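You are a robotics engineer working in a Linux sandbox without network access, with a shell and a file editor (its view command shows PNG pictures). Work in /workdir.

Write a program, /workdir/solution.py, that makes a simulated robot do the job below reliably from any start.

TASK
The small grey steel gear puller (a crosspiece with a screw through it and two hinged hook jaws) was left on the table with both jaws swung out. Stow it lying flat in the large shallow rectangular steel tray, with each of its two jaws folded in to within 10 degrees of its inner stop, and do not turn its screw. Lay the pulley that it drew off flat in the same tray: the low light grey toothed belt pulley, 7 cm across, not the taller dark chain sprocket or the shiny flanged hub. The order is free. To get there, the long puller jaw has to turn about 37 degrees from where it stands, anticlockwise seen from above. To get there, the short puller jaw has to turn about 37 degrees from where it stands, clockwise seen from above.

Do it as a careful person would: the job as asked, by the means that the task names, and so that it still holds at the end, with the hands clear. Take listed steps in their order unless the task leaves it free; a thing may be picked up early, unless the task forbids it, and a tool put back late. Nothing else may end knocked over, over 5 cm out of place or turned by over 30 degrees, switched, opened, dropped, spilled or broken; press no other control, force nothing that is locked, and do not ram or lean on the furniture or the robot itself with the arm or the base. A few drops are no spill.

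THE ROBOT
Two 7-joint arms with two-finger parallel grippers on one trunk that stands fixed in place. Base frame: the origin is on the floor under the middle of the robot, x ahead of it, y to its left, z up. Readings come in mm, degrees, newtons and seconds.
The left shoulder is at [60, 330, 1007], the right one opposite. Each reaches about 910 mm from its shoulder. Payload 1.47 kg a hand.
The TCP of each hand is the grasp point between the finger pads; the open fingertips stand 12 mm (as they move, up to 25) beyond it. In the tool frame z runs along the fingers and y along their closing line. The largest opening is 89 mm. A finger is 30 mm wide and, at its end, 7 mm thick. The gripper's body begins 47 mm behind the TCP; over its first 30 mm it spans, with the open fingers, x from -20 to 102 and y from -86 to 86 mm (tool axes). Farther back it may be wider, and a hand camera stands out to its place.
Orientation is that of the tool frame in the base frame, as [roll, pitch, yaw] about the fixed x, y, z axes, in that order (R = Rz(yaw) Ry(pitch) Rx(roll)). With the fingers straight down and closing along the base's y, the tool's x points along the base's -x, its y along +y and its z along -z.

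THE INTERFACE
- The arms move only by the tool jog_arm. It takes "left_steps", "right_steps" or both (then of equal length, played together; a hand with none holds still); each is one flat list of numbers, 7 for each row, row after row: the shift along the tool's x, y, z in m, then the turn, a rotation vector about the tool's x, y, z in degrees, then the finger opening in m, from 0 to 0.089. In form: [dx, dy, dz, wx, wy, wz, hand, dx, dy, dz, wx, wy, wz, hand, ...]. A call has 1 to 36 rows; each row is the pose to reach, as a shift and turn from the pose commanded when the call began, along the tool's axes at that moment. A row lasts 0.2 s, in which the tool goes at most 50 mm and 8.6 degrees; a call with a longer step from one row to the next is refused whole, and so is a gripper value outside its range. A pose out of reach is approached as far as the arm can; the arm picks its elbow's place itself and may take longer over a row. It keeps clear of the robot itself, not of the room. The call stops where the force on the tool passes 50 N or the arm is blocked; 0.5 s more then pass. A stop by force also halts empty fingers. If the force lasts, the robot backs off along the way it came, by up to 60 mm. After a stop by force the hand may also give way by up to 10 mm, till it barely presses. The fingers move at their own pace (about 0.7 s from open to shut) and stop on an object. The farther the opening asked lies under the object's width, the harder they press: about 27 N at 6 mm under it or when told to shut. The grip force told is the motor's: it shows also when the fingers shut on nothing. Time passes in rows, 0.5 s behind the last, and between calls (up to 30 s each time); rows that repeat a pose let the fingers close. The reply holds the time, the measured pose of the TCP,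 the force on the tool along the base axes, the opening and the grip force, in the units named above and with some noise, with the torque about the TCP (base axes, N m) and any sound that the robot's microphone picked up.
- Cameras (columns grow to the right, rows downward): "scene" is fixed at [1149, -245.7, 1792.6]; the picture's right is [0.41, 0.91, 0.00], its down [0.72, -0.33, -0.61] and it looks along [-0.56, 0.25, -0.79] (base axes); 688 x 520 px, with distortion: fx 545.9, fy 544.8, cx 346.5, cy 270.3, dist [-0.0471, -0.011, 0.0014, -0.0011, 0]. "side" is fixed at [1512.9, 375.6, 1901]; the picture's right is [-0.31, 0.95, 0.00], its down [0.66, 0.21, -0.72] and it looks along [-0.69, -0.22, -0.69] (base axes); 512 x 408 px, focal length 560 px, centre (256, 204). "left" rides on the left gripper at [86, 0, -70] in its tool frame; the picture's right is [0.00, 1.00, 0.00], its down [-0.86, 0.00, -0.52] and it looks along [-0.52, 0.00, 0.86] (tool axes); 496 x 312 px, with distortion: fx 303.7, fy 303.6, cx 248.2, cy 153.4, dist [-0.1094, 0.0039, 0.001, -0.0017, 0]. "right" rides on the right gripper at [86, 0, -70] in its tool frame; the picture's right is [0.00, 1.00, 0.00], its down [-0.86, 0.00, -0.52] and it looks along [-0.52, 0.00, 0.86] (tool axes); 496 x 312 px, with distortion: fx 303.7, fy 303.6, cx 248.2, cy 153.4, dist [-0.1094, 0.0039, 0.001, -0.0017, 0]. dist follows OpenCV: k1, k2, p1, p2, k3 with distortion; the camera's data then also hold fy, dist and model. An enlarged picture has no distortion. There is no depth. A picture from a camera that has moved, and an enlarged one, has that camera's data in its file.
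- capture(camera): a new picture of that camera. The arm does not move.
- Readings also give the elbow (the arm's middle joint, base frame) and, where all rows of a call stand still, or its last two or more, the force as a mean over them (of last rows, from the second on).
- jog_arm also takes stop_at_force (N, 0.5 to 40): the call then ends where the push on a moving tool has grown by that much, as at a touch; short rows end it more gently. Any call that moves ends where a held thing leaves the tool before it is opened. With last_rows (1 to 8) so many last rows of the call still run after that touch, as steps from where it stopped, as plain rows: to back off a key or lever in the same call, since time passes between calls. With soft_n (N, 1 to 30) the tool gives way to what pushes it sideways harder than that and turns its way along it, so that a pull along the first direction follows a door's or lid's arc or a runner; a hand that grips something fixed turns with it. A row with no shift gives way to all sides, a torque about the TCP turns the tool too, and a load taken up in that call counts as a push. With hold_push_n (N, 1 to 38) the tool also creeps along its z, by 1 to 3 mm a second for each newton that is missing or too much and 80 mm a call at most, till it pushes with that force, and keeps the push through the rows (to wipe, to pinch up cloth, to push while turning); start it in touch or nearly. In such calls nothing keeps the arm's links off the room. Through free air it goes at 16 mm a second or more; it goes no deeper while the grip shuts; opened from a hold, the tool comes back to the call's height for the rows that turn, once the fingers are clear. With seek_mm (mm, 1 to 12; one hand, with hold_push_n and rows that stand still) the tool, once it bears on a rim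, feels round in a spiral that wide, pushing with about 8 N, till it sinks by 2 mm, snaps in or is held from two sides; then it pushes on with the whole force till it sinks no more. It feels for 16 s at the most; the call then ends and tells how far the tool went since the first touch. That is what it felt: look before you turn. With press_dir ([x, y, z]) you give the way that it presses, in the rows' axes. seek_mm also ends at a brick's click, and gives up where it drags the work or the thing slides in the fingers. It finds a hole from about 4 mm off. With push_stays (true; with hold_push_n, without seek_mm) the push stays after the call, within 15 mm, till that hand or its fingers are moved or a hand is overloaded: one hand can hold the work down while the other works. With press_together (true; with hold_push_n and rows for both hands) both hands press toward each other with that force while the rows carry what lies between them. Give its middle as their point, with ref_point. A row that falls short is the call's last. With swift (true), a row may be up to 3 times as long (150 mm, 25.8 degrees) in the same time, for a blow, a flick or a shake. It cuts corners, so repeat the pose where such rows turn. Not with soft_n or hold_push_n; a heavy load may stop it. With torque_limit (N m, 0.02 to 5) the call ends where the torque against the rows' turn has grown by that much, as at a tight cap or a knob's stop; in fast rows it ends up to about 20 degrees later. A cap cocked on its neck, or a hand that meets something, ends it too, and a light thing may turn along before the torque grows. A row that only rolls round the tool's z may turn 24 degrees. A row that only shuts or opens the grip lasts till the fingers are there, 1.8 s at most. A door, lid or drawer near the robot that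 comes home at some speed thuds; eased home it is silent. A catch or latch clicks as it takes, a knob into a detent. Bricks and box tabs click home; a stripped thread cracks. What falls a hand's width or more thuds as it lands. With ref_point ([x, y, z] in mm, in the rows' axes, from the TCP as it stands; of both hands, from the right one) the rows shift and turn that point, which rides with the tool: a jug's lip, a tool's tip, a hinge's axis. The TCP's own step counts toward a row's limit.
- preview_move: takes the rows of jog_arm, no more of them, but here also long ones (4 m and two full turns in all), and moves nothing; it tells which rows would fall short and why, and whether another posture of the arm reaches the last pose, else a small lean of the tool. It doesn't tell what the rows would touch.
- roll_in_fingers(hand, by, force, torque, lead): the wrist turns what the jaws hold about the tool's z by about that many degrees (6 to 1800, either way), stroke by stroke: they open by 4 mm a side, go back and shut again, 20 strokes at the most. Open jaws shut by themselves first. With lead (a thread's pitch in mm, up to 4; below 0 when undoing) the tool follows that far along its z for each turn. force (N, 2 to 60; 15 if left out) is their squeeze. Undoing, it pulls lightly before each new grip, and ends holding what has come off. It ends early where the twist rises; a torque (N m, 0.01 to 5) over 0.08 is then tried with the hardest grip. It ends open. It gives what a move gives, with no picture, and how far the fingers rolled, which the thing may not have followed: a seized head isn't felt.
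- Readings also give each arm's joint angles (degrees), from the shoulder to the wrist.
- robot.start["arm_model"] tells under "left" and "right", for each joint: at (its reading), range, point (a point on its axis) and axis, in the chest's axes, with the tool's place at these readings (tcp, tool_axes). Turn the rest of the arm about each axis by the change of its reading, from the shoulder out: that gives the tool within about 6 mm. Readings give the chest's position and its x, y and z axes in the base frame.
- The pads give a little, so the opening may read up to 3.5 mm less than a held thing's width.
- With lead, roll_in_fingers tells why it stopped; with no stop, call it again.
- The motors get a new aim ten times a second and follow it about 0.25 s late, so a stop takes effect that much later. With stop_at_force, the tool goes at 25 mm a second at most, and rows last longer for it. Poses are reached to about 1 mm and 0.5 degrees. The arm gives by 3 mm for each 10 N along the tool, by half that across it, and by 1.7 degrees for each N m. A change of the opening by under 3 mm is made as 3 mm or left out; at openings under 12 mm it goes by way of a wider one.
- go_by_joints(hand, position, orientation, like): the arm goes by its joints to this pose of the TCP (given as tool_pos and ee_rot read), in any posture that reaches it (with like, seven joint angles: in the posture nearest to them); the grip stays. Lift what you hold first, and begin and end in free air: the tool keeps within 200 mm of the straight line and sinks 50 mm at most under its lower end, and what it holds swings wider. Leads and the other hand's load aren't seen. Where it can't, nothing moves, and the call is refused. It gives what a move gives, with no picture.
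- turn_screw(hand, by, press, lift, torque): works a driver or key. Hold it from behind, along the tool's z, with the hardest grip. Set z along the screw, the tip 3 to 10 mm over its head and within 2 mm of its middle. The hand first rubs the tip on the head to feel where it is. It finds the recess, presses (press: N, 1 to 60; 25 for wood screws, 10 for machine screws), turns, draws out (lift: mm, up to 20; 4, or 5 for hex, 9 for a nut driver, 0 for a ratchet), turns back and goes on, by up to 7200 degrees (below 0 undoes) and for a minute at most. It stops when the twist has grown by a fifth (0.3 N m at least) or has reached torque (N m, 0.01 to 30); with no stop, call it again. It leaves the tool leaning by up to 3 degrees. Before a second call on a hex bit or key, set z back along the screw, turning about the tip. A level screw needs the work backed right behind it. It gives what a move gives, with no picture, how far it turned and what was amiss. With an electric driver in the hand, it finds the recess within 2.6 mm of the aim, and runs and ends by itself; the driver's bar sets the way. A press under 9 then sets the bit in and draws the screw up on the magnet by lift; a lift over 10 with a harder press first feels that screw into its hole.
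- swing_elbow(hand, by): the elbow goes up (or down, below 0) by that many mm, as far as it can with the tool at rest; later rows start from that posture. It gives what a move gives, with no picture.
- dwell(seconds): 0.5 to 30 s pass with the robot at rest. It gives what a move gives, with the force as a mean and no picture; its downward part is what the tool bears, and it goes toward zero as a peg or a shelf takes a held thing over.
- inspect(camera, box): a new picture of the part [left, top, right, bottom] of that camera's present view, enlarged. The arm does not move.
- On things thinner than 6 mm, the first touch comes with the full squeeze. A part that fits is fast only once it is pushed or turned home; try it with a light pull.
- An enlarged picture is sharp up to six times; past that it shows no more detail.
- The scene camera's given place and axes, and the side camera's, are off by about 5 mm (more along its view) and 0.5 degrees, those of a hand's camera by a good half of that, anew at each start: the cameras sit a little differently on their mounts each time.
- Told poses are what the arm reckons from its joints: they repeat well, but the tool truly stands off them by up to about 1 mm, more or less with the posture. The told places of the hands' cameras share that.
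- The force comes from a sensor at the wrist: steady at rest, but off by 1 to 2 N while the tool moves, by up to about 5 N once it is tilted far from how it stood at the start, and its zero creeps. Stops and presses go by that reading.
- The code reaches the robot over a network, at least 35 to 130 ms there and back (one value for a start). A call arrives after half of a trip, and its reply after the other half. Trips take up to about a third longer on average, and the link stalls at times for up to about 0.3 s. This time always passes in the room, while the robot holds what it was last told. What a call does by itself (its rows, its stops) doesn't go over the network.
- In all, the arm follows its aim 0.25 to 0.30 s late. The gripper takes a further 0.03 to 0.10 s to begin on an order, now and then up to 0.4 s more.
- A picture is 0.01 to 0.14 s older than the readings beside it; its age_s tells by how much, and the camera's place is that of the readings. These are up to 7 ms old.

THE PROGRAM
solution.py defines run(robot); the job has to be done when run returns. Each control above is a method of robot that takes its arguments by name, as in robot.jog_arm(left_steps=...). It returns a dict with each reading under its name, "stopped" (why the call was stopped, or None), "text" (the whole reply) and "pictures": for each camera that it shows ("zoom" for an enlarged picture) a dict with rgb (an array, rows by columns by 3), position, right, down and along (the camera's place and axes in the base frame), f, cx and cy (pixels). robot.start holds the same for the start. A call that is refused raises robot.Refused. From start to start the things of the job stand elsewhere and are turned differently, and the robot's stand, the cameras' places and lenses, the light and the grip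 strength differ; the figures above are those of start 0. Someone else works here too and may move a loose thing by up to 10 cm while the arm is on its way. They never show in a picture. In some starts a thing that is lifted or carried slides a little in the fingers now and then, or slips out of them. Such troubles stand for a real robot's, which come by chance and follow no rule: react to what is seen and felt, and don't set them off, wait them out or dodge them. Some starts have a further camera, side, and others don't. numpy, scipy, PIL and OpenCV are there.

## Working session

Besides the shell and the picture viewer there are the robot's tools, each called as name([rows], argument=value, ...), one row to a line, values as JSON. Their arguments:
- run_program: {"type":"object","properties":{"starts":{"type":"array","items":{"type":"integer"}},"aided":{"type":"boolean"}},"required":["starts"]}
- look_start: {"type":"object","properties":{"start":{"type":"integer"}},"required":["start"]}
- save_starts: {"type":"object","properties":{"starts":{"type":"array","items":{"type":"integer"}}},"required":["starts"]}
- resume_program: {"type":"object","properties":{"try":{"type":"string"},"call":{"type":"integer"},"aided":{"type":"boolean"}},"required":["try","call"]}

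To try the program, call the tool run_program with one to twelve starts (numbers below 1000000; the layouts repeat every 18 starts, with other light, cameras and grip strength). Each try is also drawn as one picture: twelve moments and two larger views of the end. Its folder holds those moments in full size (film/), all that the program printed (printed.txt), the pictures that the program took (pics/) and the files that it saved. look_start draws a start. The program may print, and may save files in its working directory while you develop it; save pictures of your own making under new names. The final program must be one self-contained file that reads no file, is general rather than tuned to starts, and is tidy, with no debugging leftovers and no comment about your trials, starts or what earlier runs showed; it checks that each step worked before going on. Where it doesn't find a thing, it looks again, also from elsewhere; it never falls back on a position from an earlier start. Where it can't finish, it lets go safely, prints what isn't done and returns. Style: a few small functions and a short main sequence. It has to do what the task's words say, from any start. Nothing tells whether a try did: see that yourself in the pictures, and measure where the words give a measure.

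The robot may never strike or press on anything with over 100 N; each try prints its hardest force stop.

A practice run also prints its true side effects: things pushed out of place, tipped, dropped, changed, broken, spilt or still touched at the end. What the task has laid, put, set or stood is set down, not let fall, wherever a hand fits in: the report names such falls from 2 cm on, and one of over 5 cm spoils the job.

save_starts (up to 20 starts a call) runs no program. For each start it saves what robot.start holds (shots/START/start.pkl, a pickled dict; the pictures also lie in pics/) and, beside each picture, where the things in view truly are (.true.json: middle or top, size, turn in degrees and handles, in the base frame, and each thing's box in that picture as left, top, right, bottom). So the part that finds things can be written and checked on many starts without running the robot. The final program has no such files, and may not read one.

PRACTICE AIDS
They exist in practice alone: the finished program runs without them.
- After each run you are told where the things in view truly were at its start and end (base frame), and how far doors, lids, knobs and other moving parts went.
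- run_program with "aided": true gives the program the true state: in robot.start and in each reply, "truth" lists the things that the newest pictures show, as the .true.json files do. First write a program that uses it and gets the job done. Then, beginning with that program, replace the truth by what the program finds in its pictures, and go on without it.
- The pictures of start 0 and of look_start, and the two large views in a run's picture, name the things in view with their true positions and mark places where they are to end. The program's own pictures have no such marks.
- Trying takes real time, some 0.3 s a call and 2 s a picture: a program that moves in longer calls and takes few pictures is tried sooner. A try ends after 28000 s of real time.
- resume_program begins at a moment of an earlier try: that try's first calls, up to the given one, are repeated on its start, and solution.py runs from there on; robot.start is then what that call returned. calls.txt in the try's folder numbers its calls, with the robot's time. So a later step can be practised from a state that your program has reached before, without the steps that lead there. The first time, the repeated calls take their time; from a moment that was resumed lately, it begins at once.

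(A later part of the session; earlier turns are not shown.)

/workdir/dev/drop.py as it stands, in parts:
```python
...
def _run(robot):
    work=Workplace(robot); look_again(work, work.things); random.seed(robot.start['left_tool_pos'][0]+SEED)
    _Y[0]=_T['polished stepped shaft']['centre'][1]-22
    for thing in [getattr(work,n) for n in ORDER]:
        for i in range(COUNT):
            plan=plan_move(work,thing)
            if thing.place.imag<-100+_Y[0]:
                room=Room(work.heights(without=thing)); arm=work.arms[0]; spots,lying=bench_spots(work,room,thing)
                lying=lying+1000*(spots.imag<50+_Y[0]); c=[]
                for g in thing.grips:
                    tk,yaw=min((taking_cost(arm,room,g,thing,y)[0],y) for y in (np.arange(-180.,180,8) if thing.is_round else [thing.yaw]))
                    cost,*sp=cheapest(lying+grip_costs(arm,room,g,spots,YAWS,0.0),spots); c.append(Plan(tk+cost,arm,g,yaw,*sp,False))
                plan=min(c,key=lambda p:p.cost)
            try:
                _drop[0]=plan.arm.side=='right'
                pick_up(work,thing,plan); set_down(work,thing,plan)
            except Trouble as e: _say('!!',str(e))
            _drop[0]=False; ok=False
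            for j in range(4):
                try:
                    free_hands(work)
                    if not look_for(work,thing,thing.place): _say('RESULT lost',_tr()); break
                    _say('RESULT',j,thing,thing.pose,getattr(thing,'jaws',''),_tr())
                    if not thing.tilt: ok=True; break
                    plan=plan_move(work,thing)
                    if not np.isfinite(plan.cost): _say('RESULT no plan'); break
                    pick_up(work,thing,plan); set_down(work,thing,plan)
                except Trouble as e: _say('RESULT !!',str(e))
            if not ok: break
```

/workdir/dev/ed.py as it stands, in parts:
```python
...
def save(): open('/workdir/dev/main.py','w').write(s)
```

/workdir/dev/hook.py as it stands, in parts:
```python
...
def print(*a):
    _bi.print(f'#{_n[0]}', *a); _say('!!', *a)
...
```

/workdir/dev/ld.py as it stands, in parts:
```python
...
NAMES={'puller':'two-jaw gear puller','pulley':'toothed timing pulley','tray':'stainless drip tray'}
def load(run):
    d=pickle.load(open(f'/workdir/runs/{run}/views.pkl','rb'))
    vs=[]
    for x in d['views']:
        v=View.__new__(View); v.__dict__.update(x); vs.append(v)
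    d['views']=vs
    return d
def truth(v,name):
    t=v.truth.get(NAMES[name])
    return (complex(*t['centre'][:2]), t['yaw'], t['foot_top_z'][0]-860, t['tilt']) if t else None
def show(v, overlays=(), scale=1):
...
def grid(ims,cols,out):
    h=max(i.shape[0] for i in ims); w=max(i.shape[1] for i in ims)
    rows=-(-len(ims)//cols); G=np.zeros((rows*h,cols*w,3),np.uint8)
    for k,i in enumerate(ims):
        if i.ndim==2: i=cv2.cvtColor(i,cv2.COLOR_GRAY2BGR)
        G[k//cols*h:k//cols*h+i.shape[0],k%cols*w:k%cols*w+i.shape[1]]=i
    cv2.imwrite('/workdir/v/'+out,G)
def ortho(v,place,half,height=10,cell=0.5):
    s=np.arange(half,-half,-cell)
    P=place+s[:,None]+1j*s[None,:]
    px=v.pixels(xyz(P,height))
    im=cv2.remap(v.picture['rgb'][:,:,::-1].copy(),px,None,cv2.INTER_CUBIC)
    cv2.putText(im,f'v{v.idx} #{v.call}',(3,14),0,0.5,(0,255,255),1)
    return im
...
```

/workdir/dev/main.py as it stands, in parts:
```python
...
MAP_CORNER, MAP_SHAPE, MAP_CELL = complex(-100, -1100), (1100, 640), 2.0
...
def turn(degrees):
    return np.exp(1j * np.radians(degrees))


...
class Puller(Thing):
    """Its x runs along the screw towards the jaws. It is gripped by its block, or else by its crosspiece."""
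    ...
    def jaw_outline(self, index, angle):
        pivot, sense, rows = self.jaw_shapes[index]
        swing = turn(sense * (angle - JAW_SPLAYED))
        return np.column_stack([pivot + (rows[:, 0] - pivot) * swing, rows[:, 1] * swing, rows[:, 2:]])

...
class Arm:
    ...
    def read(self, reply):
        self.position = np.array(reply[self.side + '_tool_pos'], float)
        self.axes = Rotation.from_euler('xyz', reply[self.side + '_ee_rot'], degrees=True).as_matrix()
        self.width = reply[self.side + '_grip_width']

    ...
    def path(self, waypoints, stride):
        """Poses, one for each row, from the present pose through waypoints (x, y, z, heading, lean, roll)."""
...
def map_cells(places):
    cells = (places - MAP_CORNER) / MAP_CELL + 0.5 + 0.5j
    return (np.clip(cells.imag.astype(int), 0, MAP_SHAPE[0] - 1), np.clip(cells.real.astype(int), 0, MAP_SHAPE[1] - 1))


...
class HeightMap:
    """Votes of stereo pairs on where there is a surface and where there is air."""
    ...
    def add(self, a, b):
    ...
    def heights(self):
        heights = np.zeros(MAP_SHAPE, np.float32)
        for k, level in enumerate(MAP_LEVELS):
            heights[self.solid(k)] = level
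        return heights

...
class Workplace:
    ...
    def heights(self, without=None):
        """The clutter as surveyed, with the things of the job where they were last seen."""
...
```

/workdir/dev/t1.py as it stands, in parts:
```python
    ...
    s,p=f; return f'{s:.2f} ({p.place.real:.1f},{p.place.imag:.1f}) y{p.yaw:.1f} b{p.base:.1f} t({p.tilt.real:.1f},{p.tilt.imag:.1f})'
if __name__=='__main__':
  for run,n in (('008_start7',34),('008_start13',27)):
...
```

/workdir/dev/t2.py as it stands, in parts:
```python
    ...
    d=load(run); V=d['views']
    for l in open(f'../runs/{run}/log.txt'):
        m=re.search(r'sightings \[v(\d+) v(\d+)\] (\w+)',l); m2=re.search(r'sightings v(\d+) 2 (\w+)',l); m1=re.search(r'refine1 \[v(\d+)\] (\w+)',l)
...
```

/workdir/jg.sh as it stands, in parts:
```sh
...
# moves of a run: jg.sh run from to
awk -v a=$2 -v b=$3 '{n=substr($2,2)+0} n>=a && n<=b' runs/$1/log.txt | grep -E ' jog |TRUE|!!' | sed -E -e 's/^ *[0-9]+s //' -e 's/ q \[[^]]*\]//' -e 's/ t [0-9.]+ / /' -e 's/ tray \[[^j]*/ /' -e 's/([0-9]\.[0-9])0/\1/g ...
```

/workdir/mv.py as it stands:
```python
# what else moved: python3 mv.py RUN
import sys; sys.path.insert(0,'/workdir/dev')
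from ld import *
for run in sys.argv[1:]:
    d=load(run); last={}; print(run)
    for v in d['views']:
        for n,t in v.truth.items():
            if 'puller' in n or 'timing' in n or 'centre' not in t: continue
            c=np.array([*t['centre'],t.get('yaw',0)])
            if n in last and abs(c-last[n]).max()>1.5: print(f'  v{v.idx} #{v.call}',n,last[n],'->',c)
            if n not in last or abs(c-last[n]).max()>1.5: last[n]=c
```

View /workdir/v/a.png

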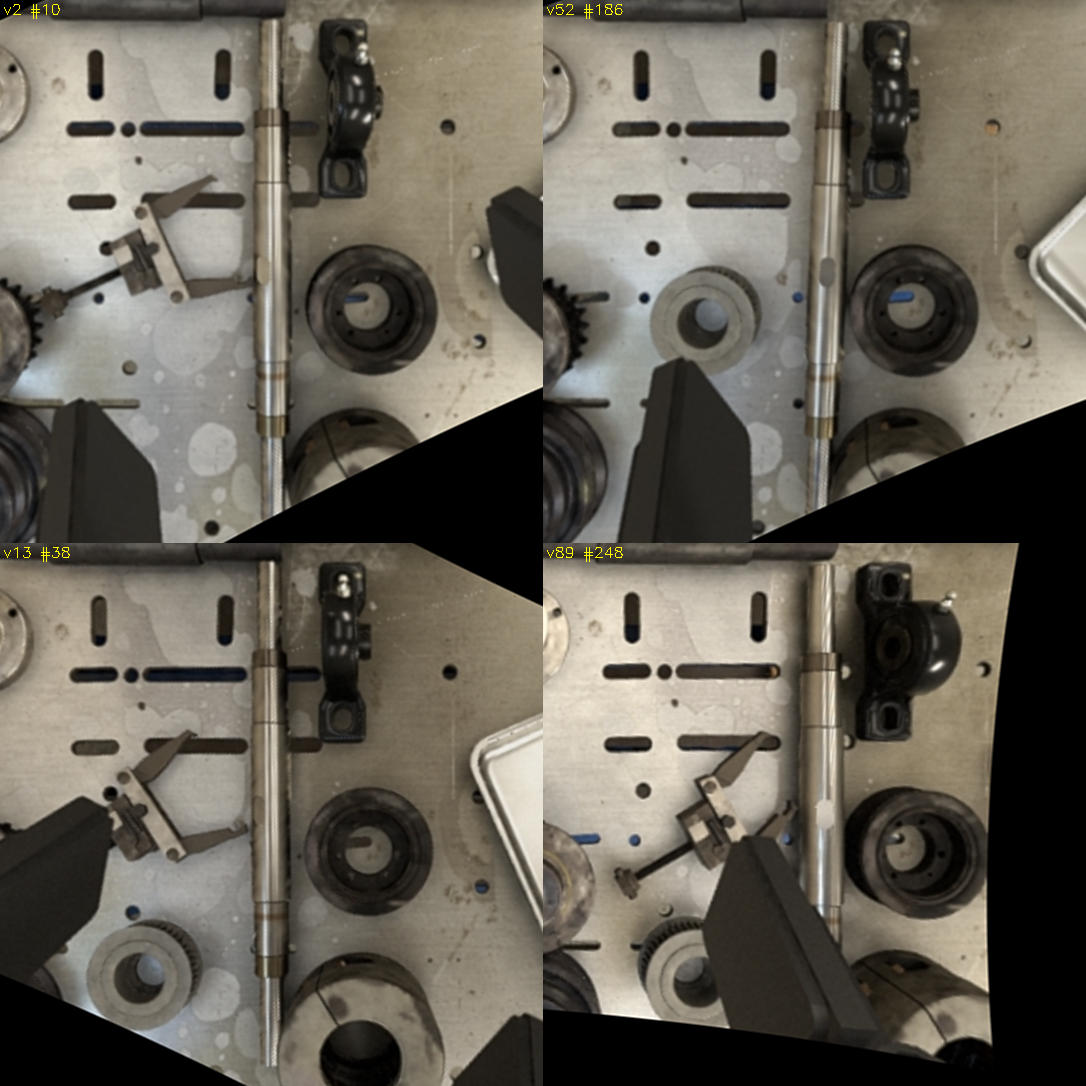

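```bash
cd /workdir; cat > /tmp/c.py <<'E'
import sys,re,glob; sys.path.insert(0,'/workdir/dev')
from ld import *
ims=[]; seen=set()
for run in ['007_start0','008_start12','008_start17']+[r[5:] for r in sorted(glob.glob('runs/01[013]*'))]:
    try: d=load(run)
    except Exception as e: print(run,e); continue
    V=d['views']; T={}
    for v in V[:30][::-1]: T.update(v.truth)
    if not ims:
        for n in T: print(n,T[n].get('size'),T[n].get('foot_top_z'),end='; ')
        print()
    sh=complex(*T['polished stepped shaft']['centre'][:2]); off=sh-(673+22j)
    p,y=complex(*T[NAMES['puller']]['centre'][:2]),T[NAMES['puller']]['yaw']
    tip=p+(62-42j)*turn(y); head=p+np.array([-77+7j,-77-7j,-70+10j,-70-10j,-62+7j,-62-7j])*turn(y)
    L=open(f'runs/{run}/log.txt').read()
    e=V[-1].truth['polished stepped shaft']
    dist=lambda n: abs(head-complex(*T[n]['centre'][:2])).min()-T[n]['size'][0]/2
    print(run,np.round(p-off),y,f"tip {tip.imag-sh.imag-13.5:.1f} sprocket {dist('flanged chain sprocket'):.1f} step {dist('black step pulley'):.1f} pulley {dist('toothed timing pulley'):.0f}",re.findall(r'way_out -> (\S+)',L)[:1],'shaft',e['centre'][1]-sh.imag,e['tilt'])
    key=complex(np.round((p-off)/3))
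    if key not in seen:
        seen.add(key); v=min(V[:34],key=lambda v:abs(v.place-p)+1000*(v.height>350)); im=ortho(v,p,100,cell=0.55); cv2.putText(im,run,(100,14),0,0.5,(0,255,255),1); ims.append(im)
grid(ims,4,'a.png')
E
python3 /tmp/c.py
```

```text
two-jaw gear puller [36.0, 74.0, 22.0] [860.0, 881.0]; drip tray [206.0, 286.0] None; long puller jaw None None; short puller jaw None None; toothed timing pulley [71.0, 71.0, 26.0] [860.0, 886.0]; pitted thin-wall tube [46.0, 46.0, 131.0] [860.0, 991.0]; black step pulley [106.0, 106.0, 57.0] [860.0, 917.0]; split coupling cover [102.0, 102.0, 64.0] [860.0, 924.0]; wide steel tube [51.0, 51.0, 127.0] [860.0, 987.0]; flanged chain sprocket [87.0, 87.0, 54.0] [860.0, 914.0]; puller forcing screw None None; seamed steel pipe [37.0, 37.0, 130.0] [860.0, 990.0]; dark v-belt sheave [87.0, 87.0, 24.0] [860.0, 884.0]; polished stepped shaft [344.0, 27.0, 27.0] [859.0, 888.0]; stainless drip tray [220.0, 300.0, 20.0] [860.0, 880.0]; narrow rusty pipe [31.0, 31.0, 131.0] [860.0, 991.0]; bearing inner ring None None; black pillow block bearing [125.0, 32.0, 66.0] [860.0, 926.0]; corroded stub shaft [28.0, 202.0, 28.0] [859.0, 889.0]; bright flanged hub [77.0, 77.0, 53.0] [860.0, 913.0]; hitch pin clip [67.0, 38.0, 5.0] [884.0, 889.0]; square tube offcut [30.0, 30.0, 53.0] [860.0, 913.0]; push-button air valve [89.0, 53.0, 28.0] [884.0, 912.0]; black valve button None None; 
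007_start0 (667+116j) -56.0 tip 5.6 sprocket -4.2 step 49.2 pulley 238 [] shaft 0.0 6
008_start12 (667+116j) -56.0 tip 5.6 sprocket -4.2 step 49.2 pulley 55 [] shaft 0.0 6
008_start17 (765+122j) -92.0 tip 26.0 sprocket 86.6 step 178.6 pulley 169 [] shaft 0.0 6
010_start13 (582+115j) -84.0 tip 13.4 sprocket 15.2 step -1.8 pulley 88 ['(6.4,-6.4)'] shaft 0.0 6
010_start15 (479+93j) -19.0 tip -2.4 sprocket 189.0 step 95.2 pulley 247 ['(0.0,0.0)'] shaft 0.0 6
010_start7 (594+67j) 18.0 tip 10.7 sprocket 39.0 step 39.4 pulley 31 ['(0.0,0.0)'] shaft 0.0 6
011_start10 (667+116j) -56.0 tip 5.6 sprocket -4.2 step 49.2 pulley 50 ['(-2.3,-8.7)'] shaft -2.0 6
011_start14 (686+119j) -85.0 tip 18.1 sprocket 6.4 step 93.5 pulley 6 ['(-0.0,-9.0)'] shaft 0.0 6
011_start15 (479+93j) -19.0 tip -2.4 sprocket 189.0 step 95.2 pulley 247 ['(-3.5,-3.5)'] shaft 0.0 6
011_start2 (667+116j) -56.0 tip 5.6 sprocket -4.2 step 49.2 pulley 261 ['(-2.3,-8.7)'] shaft -2.0 3
011_start5 (620+108j) -29.0 tip 5.7 sprocket 55.3 step 24.8 pulley 178 ['(0.0,0.0)'] shaft 0.0 6
013_start1 (681+111j) -65.0 tip 1.6 sprocket 2.4 step 70.1 pulley 186 ['(2.3,-8.7)'] shaft -8.0 28
013_start11 (667+116j) -56.0 tip 5.6 sprocket -4.2 step 49.2 pulley 47 ['(2.3,-8.7)'] shaft -8.0 28
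013_start16 (717+118j) -40.0 tip 10.5 sprocket 15.7 step 86.9 pulley 215 ['(6.4,-6.4)'] shaft 0.0 6
013_start3 (595+110j) -58.0 tip -0.3 sprocket 37.2 step 2.3 pulley 181 ['(2.3,-8.7)'] shaft -2.0 6
013_start4 (667+116j) -56.0 tip 5.6 sprocket -4.2 step 49.2 pulley 209 ['(-4.5,-7.8)'] shaft -2.0 6
013_start6 (667+116j) -56.0 tip 5.6 sprocket -4.2 step 49.2 pulley 182 ['(-2.3,-8.7)'] shaft -2.0 4
013_start8 (667+116j) -56.0 tip 5.6 sprocket -4.2 step 49.2 pulley 55 ['(-4.5,-7.8)'] shaft -2.0 4
013_start9 (667+116j) -56.0 tip 5.6 sprocket -4.2 step 49.2 pulley 224 ['(-2.3,-8.7)'] shaft -2.0 4
```

View /workdir/v/a.png

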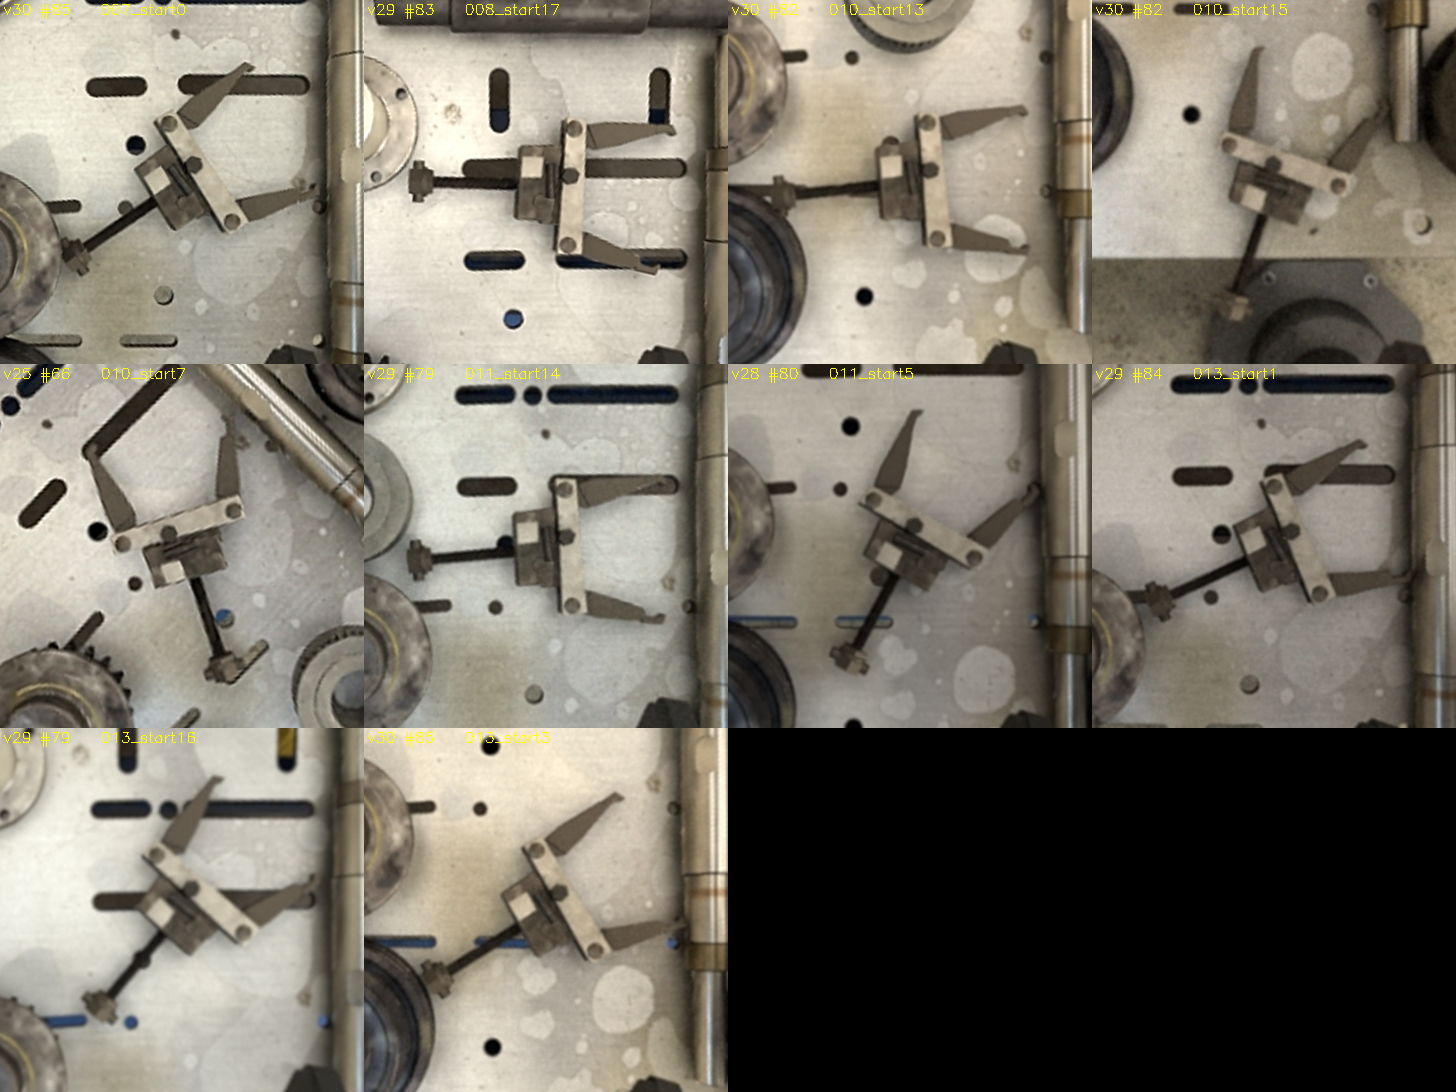

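```bash
cd /workdir/dev; cat > raw.py <<'E'
# raw (unerased) height map of the first survey, cached
from ld import *
import os
def raw(run):
    f=f'/workdir/runs/{run}/raw.npy'
    if not os.path.exists(f):
        V=load(run)['views']; n=next(k for k,v in enumerate(V) if v.height<350)-2; V=V[:n]
        p=next(truth(v,'puller') for v in V)[0]; H=HeightMap()
        for a in V:
            for b in V:
                if a.side==b.side and 80<abs(a.place-b.place)<170 and abs(a.place-p)<520: H.add(a,b)
        np.save(f,H.heights().astype(np.uint8))
    return np.load(f).astype(np.float32)
RUNS=['013_start4','013_start11','011_start10','013_start9','010_start13','011_start15','010_start7','011_start14','011_start5','013_start1','013_start16','013_start3']
def crop(h,p,t=None,half=90,label=''):
    (r,),(c,)=map_cells(np.array([p])); n=half//2; a=h[r-n:r+n,c-n:c+n].T[::-1,::-1]
    im=cv2.resize(cv2.applyColorMap((a/40*255).clip(0,255).astype(np.uint8),cv2.COLORMAP_TURBO),None,fx=4,fy=4,interpolation=0)
    o=MAP_CORNER+2*complex(c+n-.5,r+n-.5)
    for q in (t if t is not None else []): cv2.circle(im,(int((o-q).imag*2),int((o-q).real*2)),0,(255,255,255),-1)
    cv2.putText(im,label,(3,14),0,0.5,(255,255,255),1); return im
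if __name__=='__main__':
    ims=[]
    for run in RUNS:
        h=raw(run); v=load(run)['views'][22]; p,y,_,_=truth(v,'puller'); t=Puller()
        pts=p+np.concatenate([t.outline[:,0],t.jaw_outline(0,35)[:,0],t.jaw_outline(1,35)[:,0]])*turn(y)
        T=v.truth; sh=T['polished stepped shaft']; pts=np.append(pts,complex(*sh['centre'][:2])+(np.arange(-80,80,2)+13.5j)*turn(sh['yaw']))
        for n in ('flanged chain sprocket','black step pulley'): pts=np.append(pts,complex(*T[n]['centre'][:2])+T[n]['size'][0]/2*turn(np.arange(0,360,2)))
        ims.append(crop(h,p,pts,label=run))
    grid(ims,4,'a.png')
E
python3 raw.py
```

```text
(no output)
```

View /workdir/v/a.png

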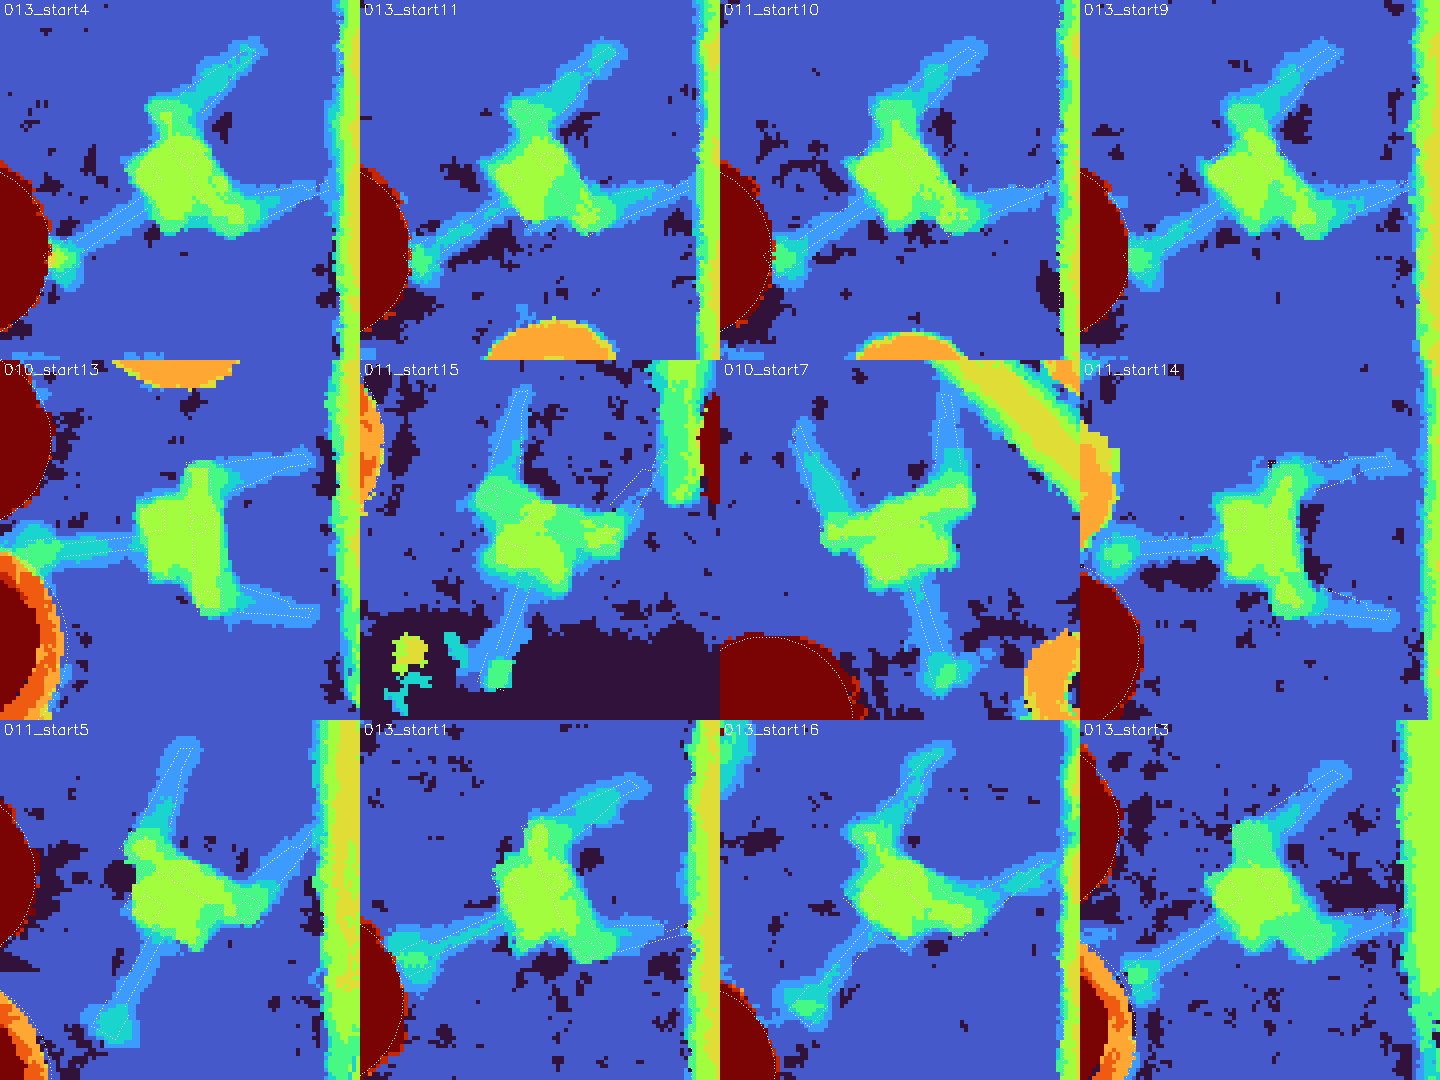

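```bash
cd /workdir; grep -E '^ *[0-9]+s #(93|94|95|233|234|339|340|341|438|537|638|639|739) ' runs/013_start6/log.txt | grep -v '> survey' | sed -E 's/^ *[0-9]+s //; s/ +/ /g; s/tray \[.*//' | cut -c1-330; grep plan_move runs/013_start6/log.txt | cut -c1-120; grep -E 'puller \[[^]]*\] y\S+ t[1-9][0-9]' -m1 -B4 runs/007_start0/log.txt | cut -c1-150
```

```text
#93 jog l 2 t 226.10 [656.50 166.90 899.90] [-179.70 -0.10 -55.60] w 41.40 27.80 F [-0.60 0.40 -2.50] q [41, 37, -35, 84, 22, 66, -53]
#93 TRUE puller [663, 155, 884] y-56 t1 pulley [642, 451, 873] y-27 t0 
#93 > set_down puller
#94 jog l 5 t 227.80 [656.60 167.70 974.10] [179.90 -0.30 -56.10] w 41.40 28.10 F [-0.50 0.40 -2.70] q [41, 34, -37, 75, 21, 77, -52]
#94 TRUE puller [663, 156, 958] y-56 t1 pulley [642, 451, 873] y-27 t0 
#95 jog l 12 t 230.30 [539.40 150.60 944.10] [180.00 0.10 3.10] w 27.40 0.10 F [-0.40 0.00 0.10] q [69, 14, -52, 109, 13, 62, 14] ODD ['stopped in row 10 (left hand): the held thing left the tool; the commanded pose is now the measured one']
#95 TRUE puller [581, 156, 871] y-17 t0 pulley [642, 451, 873] y-27 t0 
#95 !! Setback: the puller slipped out of the fingers
#233 jog l 6 t 454.10 [639.10 451.70 998.90] [-179.90 -38.10 -44.20] w 70.30 27.80 F [-0.50 0.20 -4.10] q [124, -14, -142, 107, 34, 50, -85]
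#233 TRUE puller [561, -312, 875] y34 t0 pulley [641, 450, 985] y-27 t0 
#234 jog l 31 t 460.10 [653.20 -162.80 937.30] [180.00 -37.90 -40.20] w 70.30 27.90 F [-1.10 -0.30 -3.90] q [175, -78, -91, 76, -99, 60, 37] ODD ['left hand out of reach, approached as far as the arm can: row 26 (row 26: joint 1 at its end (1 is at the shoulder); short by 5.0 mm and 0.0 degrees)']
#234 TRUE puller [561, -312, 875] y34 t0 pulley [654, -165, 924] y-23 t0 
#234 !! Setback: the left hand was held up on its way
#339 jog l 4 t 624.90 [639.20 453.00 887.50] [179.90 -37.80 -67.60] w 70.30 28.00 F [-0.70 -0.20 0.50] q [99, -82, -89, 95, -50, 69, -59]
#339 TRUE puller [561, -312, 875] y34 t0 pulley [641, 450, 873] y-25 t0 
#340 jog l 2 t 625.90 [638.90 451.60 897.40] [-179.80 -38.10 -68.40] w 70.30 27.70 F [0.10 0.10 -3.70] q [99, -82, -88, 95, -50, 69, -60]
#340 TRUE puller [561, -312, 875] y34 t0 pulley [641, 449, 883] y-25 t0 
#340 > set_down pulley
#341 jog l 6 t 627.80 [638.80 451.00 1017.90] [180.00 -37.80 -68.10] w 57.40 0.00 F [-0.20 0.10 0.40] q [103, -73, -80, 86, -42, 80, -57] ODD ['heard: thud', 'stopped in row 6 (left hand): the held thing left the tool; the commanded pose is now the measured one']
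#341 TRUE puller [561, -312, 875] y34 t0 pulley [665, 439, 880] y-22 t12 
#341 !! Setback: the pulley slipped out of the fingers
#438 jog l 30 t 776.40 [701.80 -137.50 934.00] [-179.70 -38.30 -48.40] w 69.90 27.80 F [-1.70 -0.70 -5.00] q [175, -81, -90, 67, -92, 56, 17] ODD ['left hand out of reach, approached as far as the arm can: row 25 (row 25: joint 1 at its end (1 is at the shoulder); short by 18.0 mm and 1.0 degrees)']
#438 TRUE puller [561, -312, 875] y34 t0 pulley [703, -140, 921] y22 t1 
#438 !! Setback: the left hand was held up on its way
#537 jog l 30 t 936.90 [701.40 -135.70 931.50] [-179.90 -37.90 -45.70] w 70.30 27.70 F [-0.60 0.60 -3.80] q [175, -81, -90, 68, -95, 58, 21] ODD ['left hand out of reach, approached as far as the arm can: row 25 (row 25: joint 1 at its end (1 is at the shoulder); short by 16.0 mm and 1.0 degrees)']
#537 TRUE puller [561, -312, 875] y34 t0 pulley [702, -138, 918] y9 t1 
#537 !! Setback: the left hand was held up on its way
#638 jog l 15 7 t 1096.70 [671.10 437.60 916.20] [-179.80 -37.70 -96.00] w 82.90 0.00 F [-0.70 0.10 0.20] q [125, -80, -88, 57, -44, 97, -88]
#638 TRUE puller [561, -312, 875] y34 t0 pulley [614, 476, 873] y-18 t0 
#639 jog l 8 7 t 1098.30 [671.00 437.00 906.60] [180.00 -37.70 -95.90] w 83.20 0.50 F [-0.80 -0.30 0.70] q [125, -81, -89, 58, -45, 96, -89] ODD ["stopped in row 6 (left hand): the force on the tool changed by as much as was asked; the commanded pose now lies on the row's line, as far along as the tool got"]
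#639 !! Setback: the hand met something on its way down to the pulley
#739 jog l 31 t 1256.60 [712.90 -126.30 929.90] [179.60 -37.80 -46.50] w 69.90 27.90 F [0.80 2.00 -4.10] q [175, -82, -89, 66, -93, 57, 17] ODD ['left hand out of reach, approached as far as the arm can: row 27 (row 27: joint 1 at its end (1 is at the shoulder); short by 5.0 mm and 0.0 degrees)']
#739 TRUE puller [561, -312, 875] y34 t0 pulley [713, -129, 903] y24 t1 
#739 !! Setback: the left hand was held up on its way
 514s #83 plan_move  puller -> [28.15 left g(0 l0 r0 h26) -55.96 (538.0,150.0) 10.00 False]
 709s #178 plan_move  puller -> [22.57 right g(0 l0 r5 h29) -17.32 (563.3,-313.8) 30.00 True]
 794s #221 plan_move  pulley -> [28.54 left g(0 l38 r0 h27) -44.00 (669.0,-246.4) -40.00 True]
 975s #331 plan_move  pulley -> [28.83 left g(0 l38 r0 h27) -68.00 (669.1,-246.5) -40.00 True]
1136s #427 plan_move  pulley -> [28.76 left g(0 l38 r0 h27) -92.00 (668.6,-246.6) -40.00 True]
1322s #526 plan_move  pulley -> [28.87 left g(0 l38 r0 h27) -76.00 (668.8,-246.4) -40.00 True]
1519s #634 plan_move  pulley -> [28.52 left g(0 l38 r0 h27) -96.00 (668.7,-246.5) -40.00 True]
1681s #728 plan_move  pulley -> [28.78 left g(0 l38 r0 h27) -88.00 (668.6,-246.6) -40.00 True]
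1876s #831 plan_move  pulley -> [29.65 left g(0 l0 r0 h21) 100.00 (538.0,150.0) -60.00 False]
1927s #851 plan_move  pulley -> [17.19 right g(0 l0 r0 h21) 64.00 (669.4,-256.3) 40.00 True]
 155s #97      jog l 2  t 158.30 [659.50 128.00 898.00] [179.90 0.00 -56.10] w 41.50 26.70 F [-0.30 0.40 -2.10] q [26, 36, -10, 79, 6, 66, -41]
 155s #97    TRUE  puller [666, 116, 882] y-56 t0 pulley [708, 446, 873] y-104 t0 tray [604, -337, 870] y122 t0 jaws/screw [35.0, 35.0, 1439.9]
 155s #97 > set_down  puller [22.64 left [0 0 0 (-12.5,1.0) 26.28 56] -55.81 (538.0,102.0) 20.00 False]
 157s #98      jog l 5  t 159.90 [659.60 128.00 983.20] [180.00 0.00 -55.60] w 41.50 26.40 F [-0.50 0.00 -2.10] q [25, 34, -10, 68, 6, 79, -40]
 157s #98    TRUE  puller [665, 117, 966] y-55 t22 pulley [708, 446, 873] y-104 t0 tray [604, -337, 870] y122 t0 jaws/screw [35.0, 35.0, 1439.9]
```

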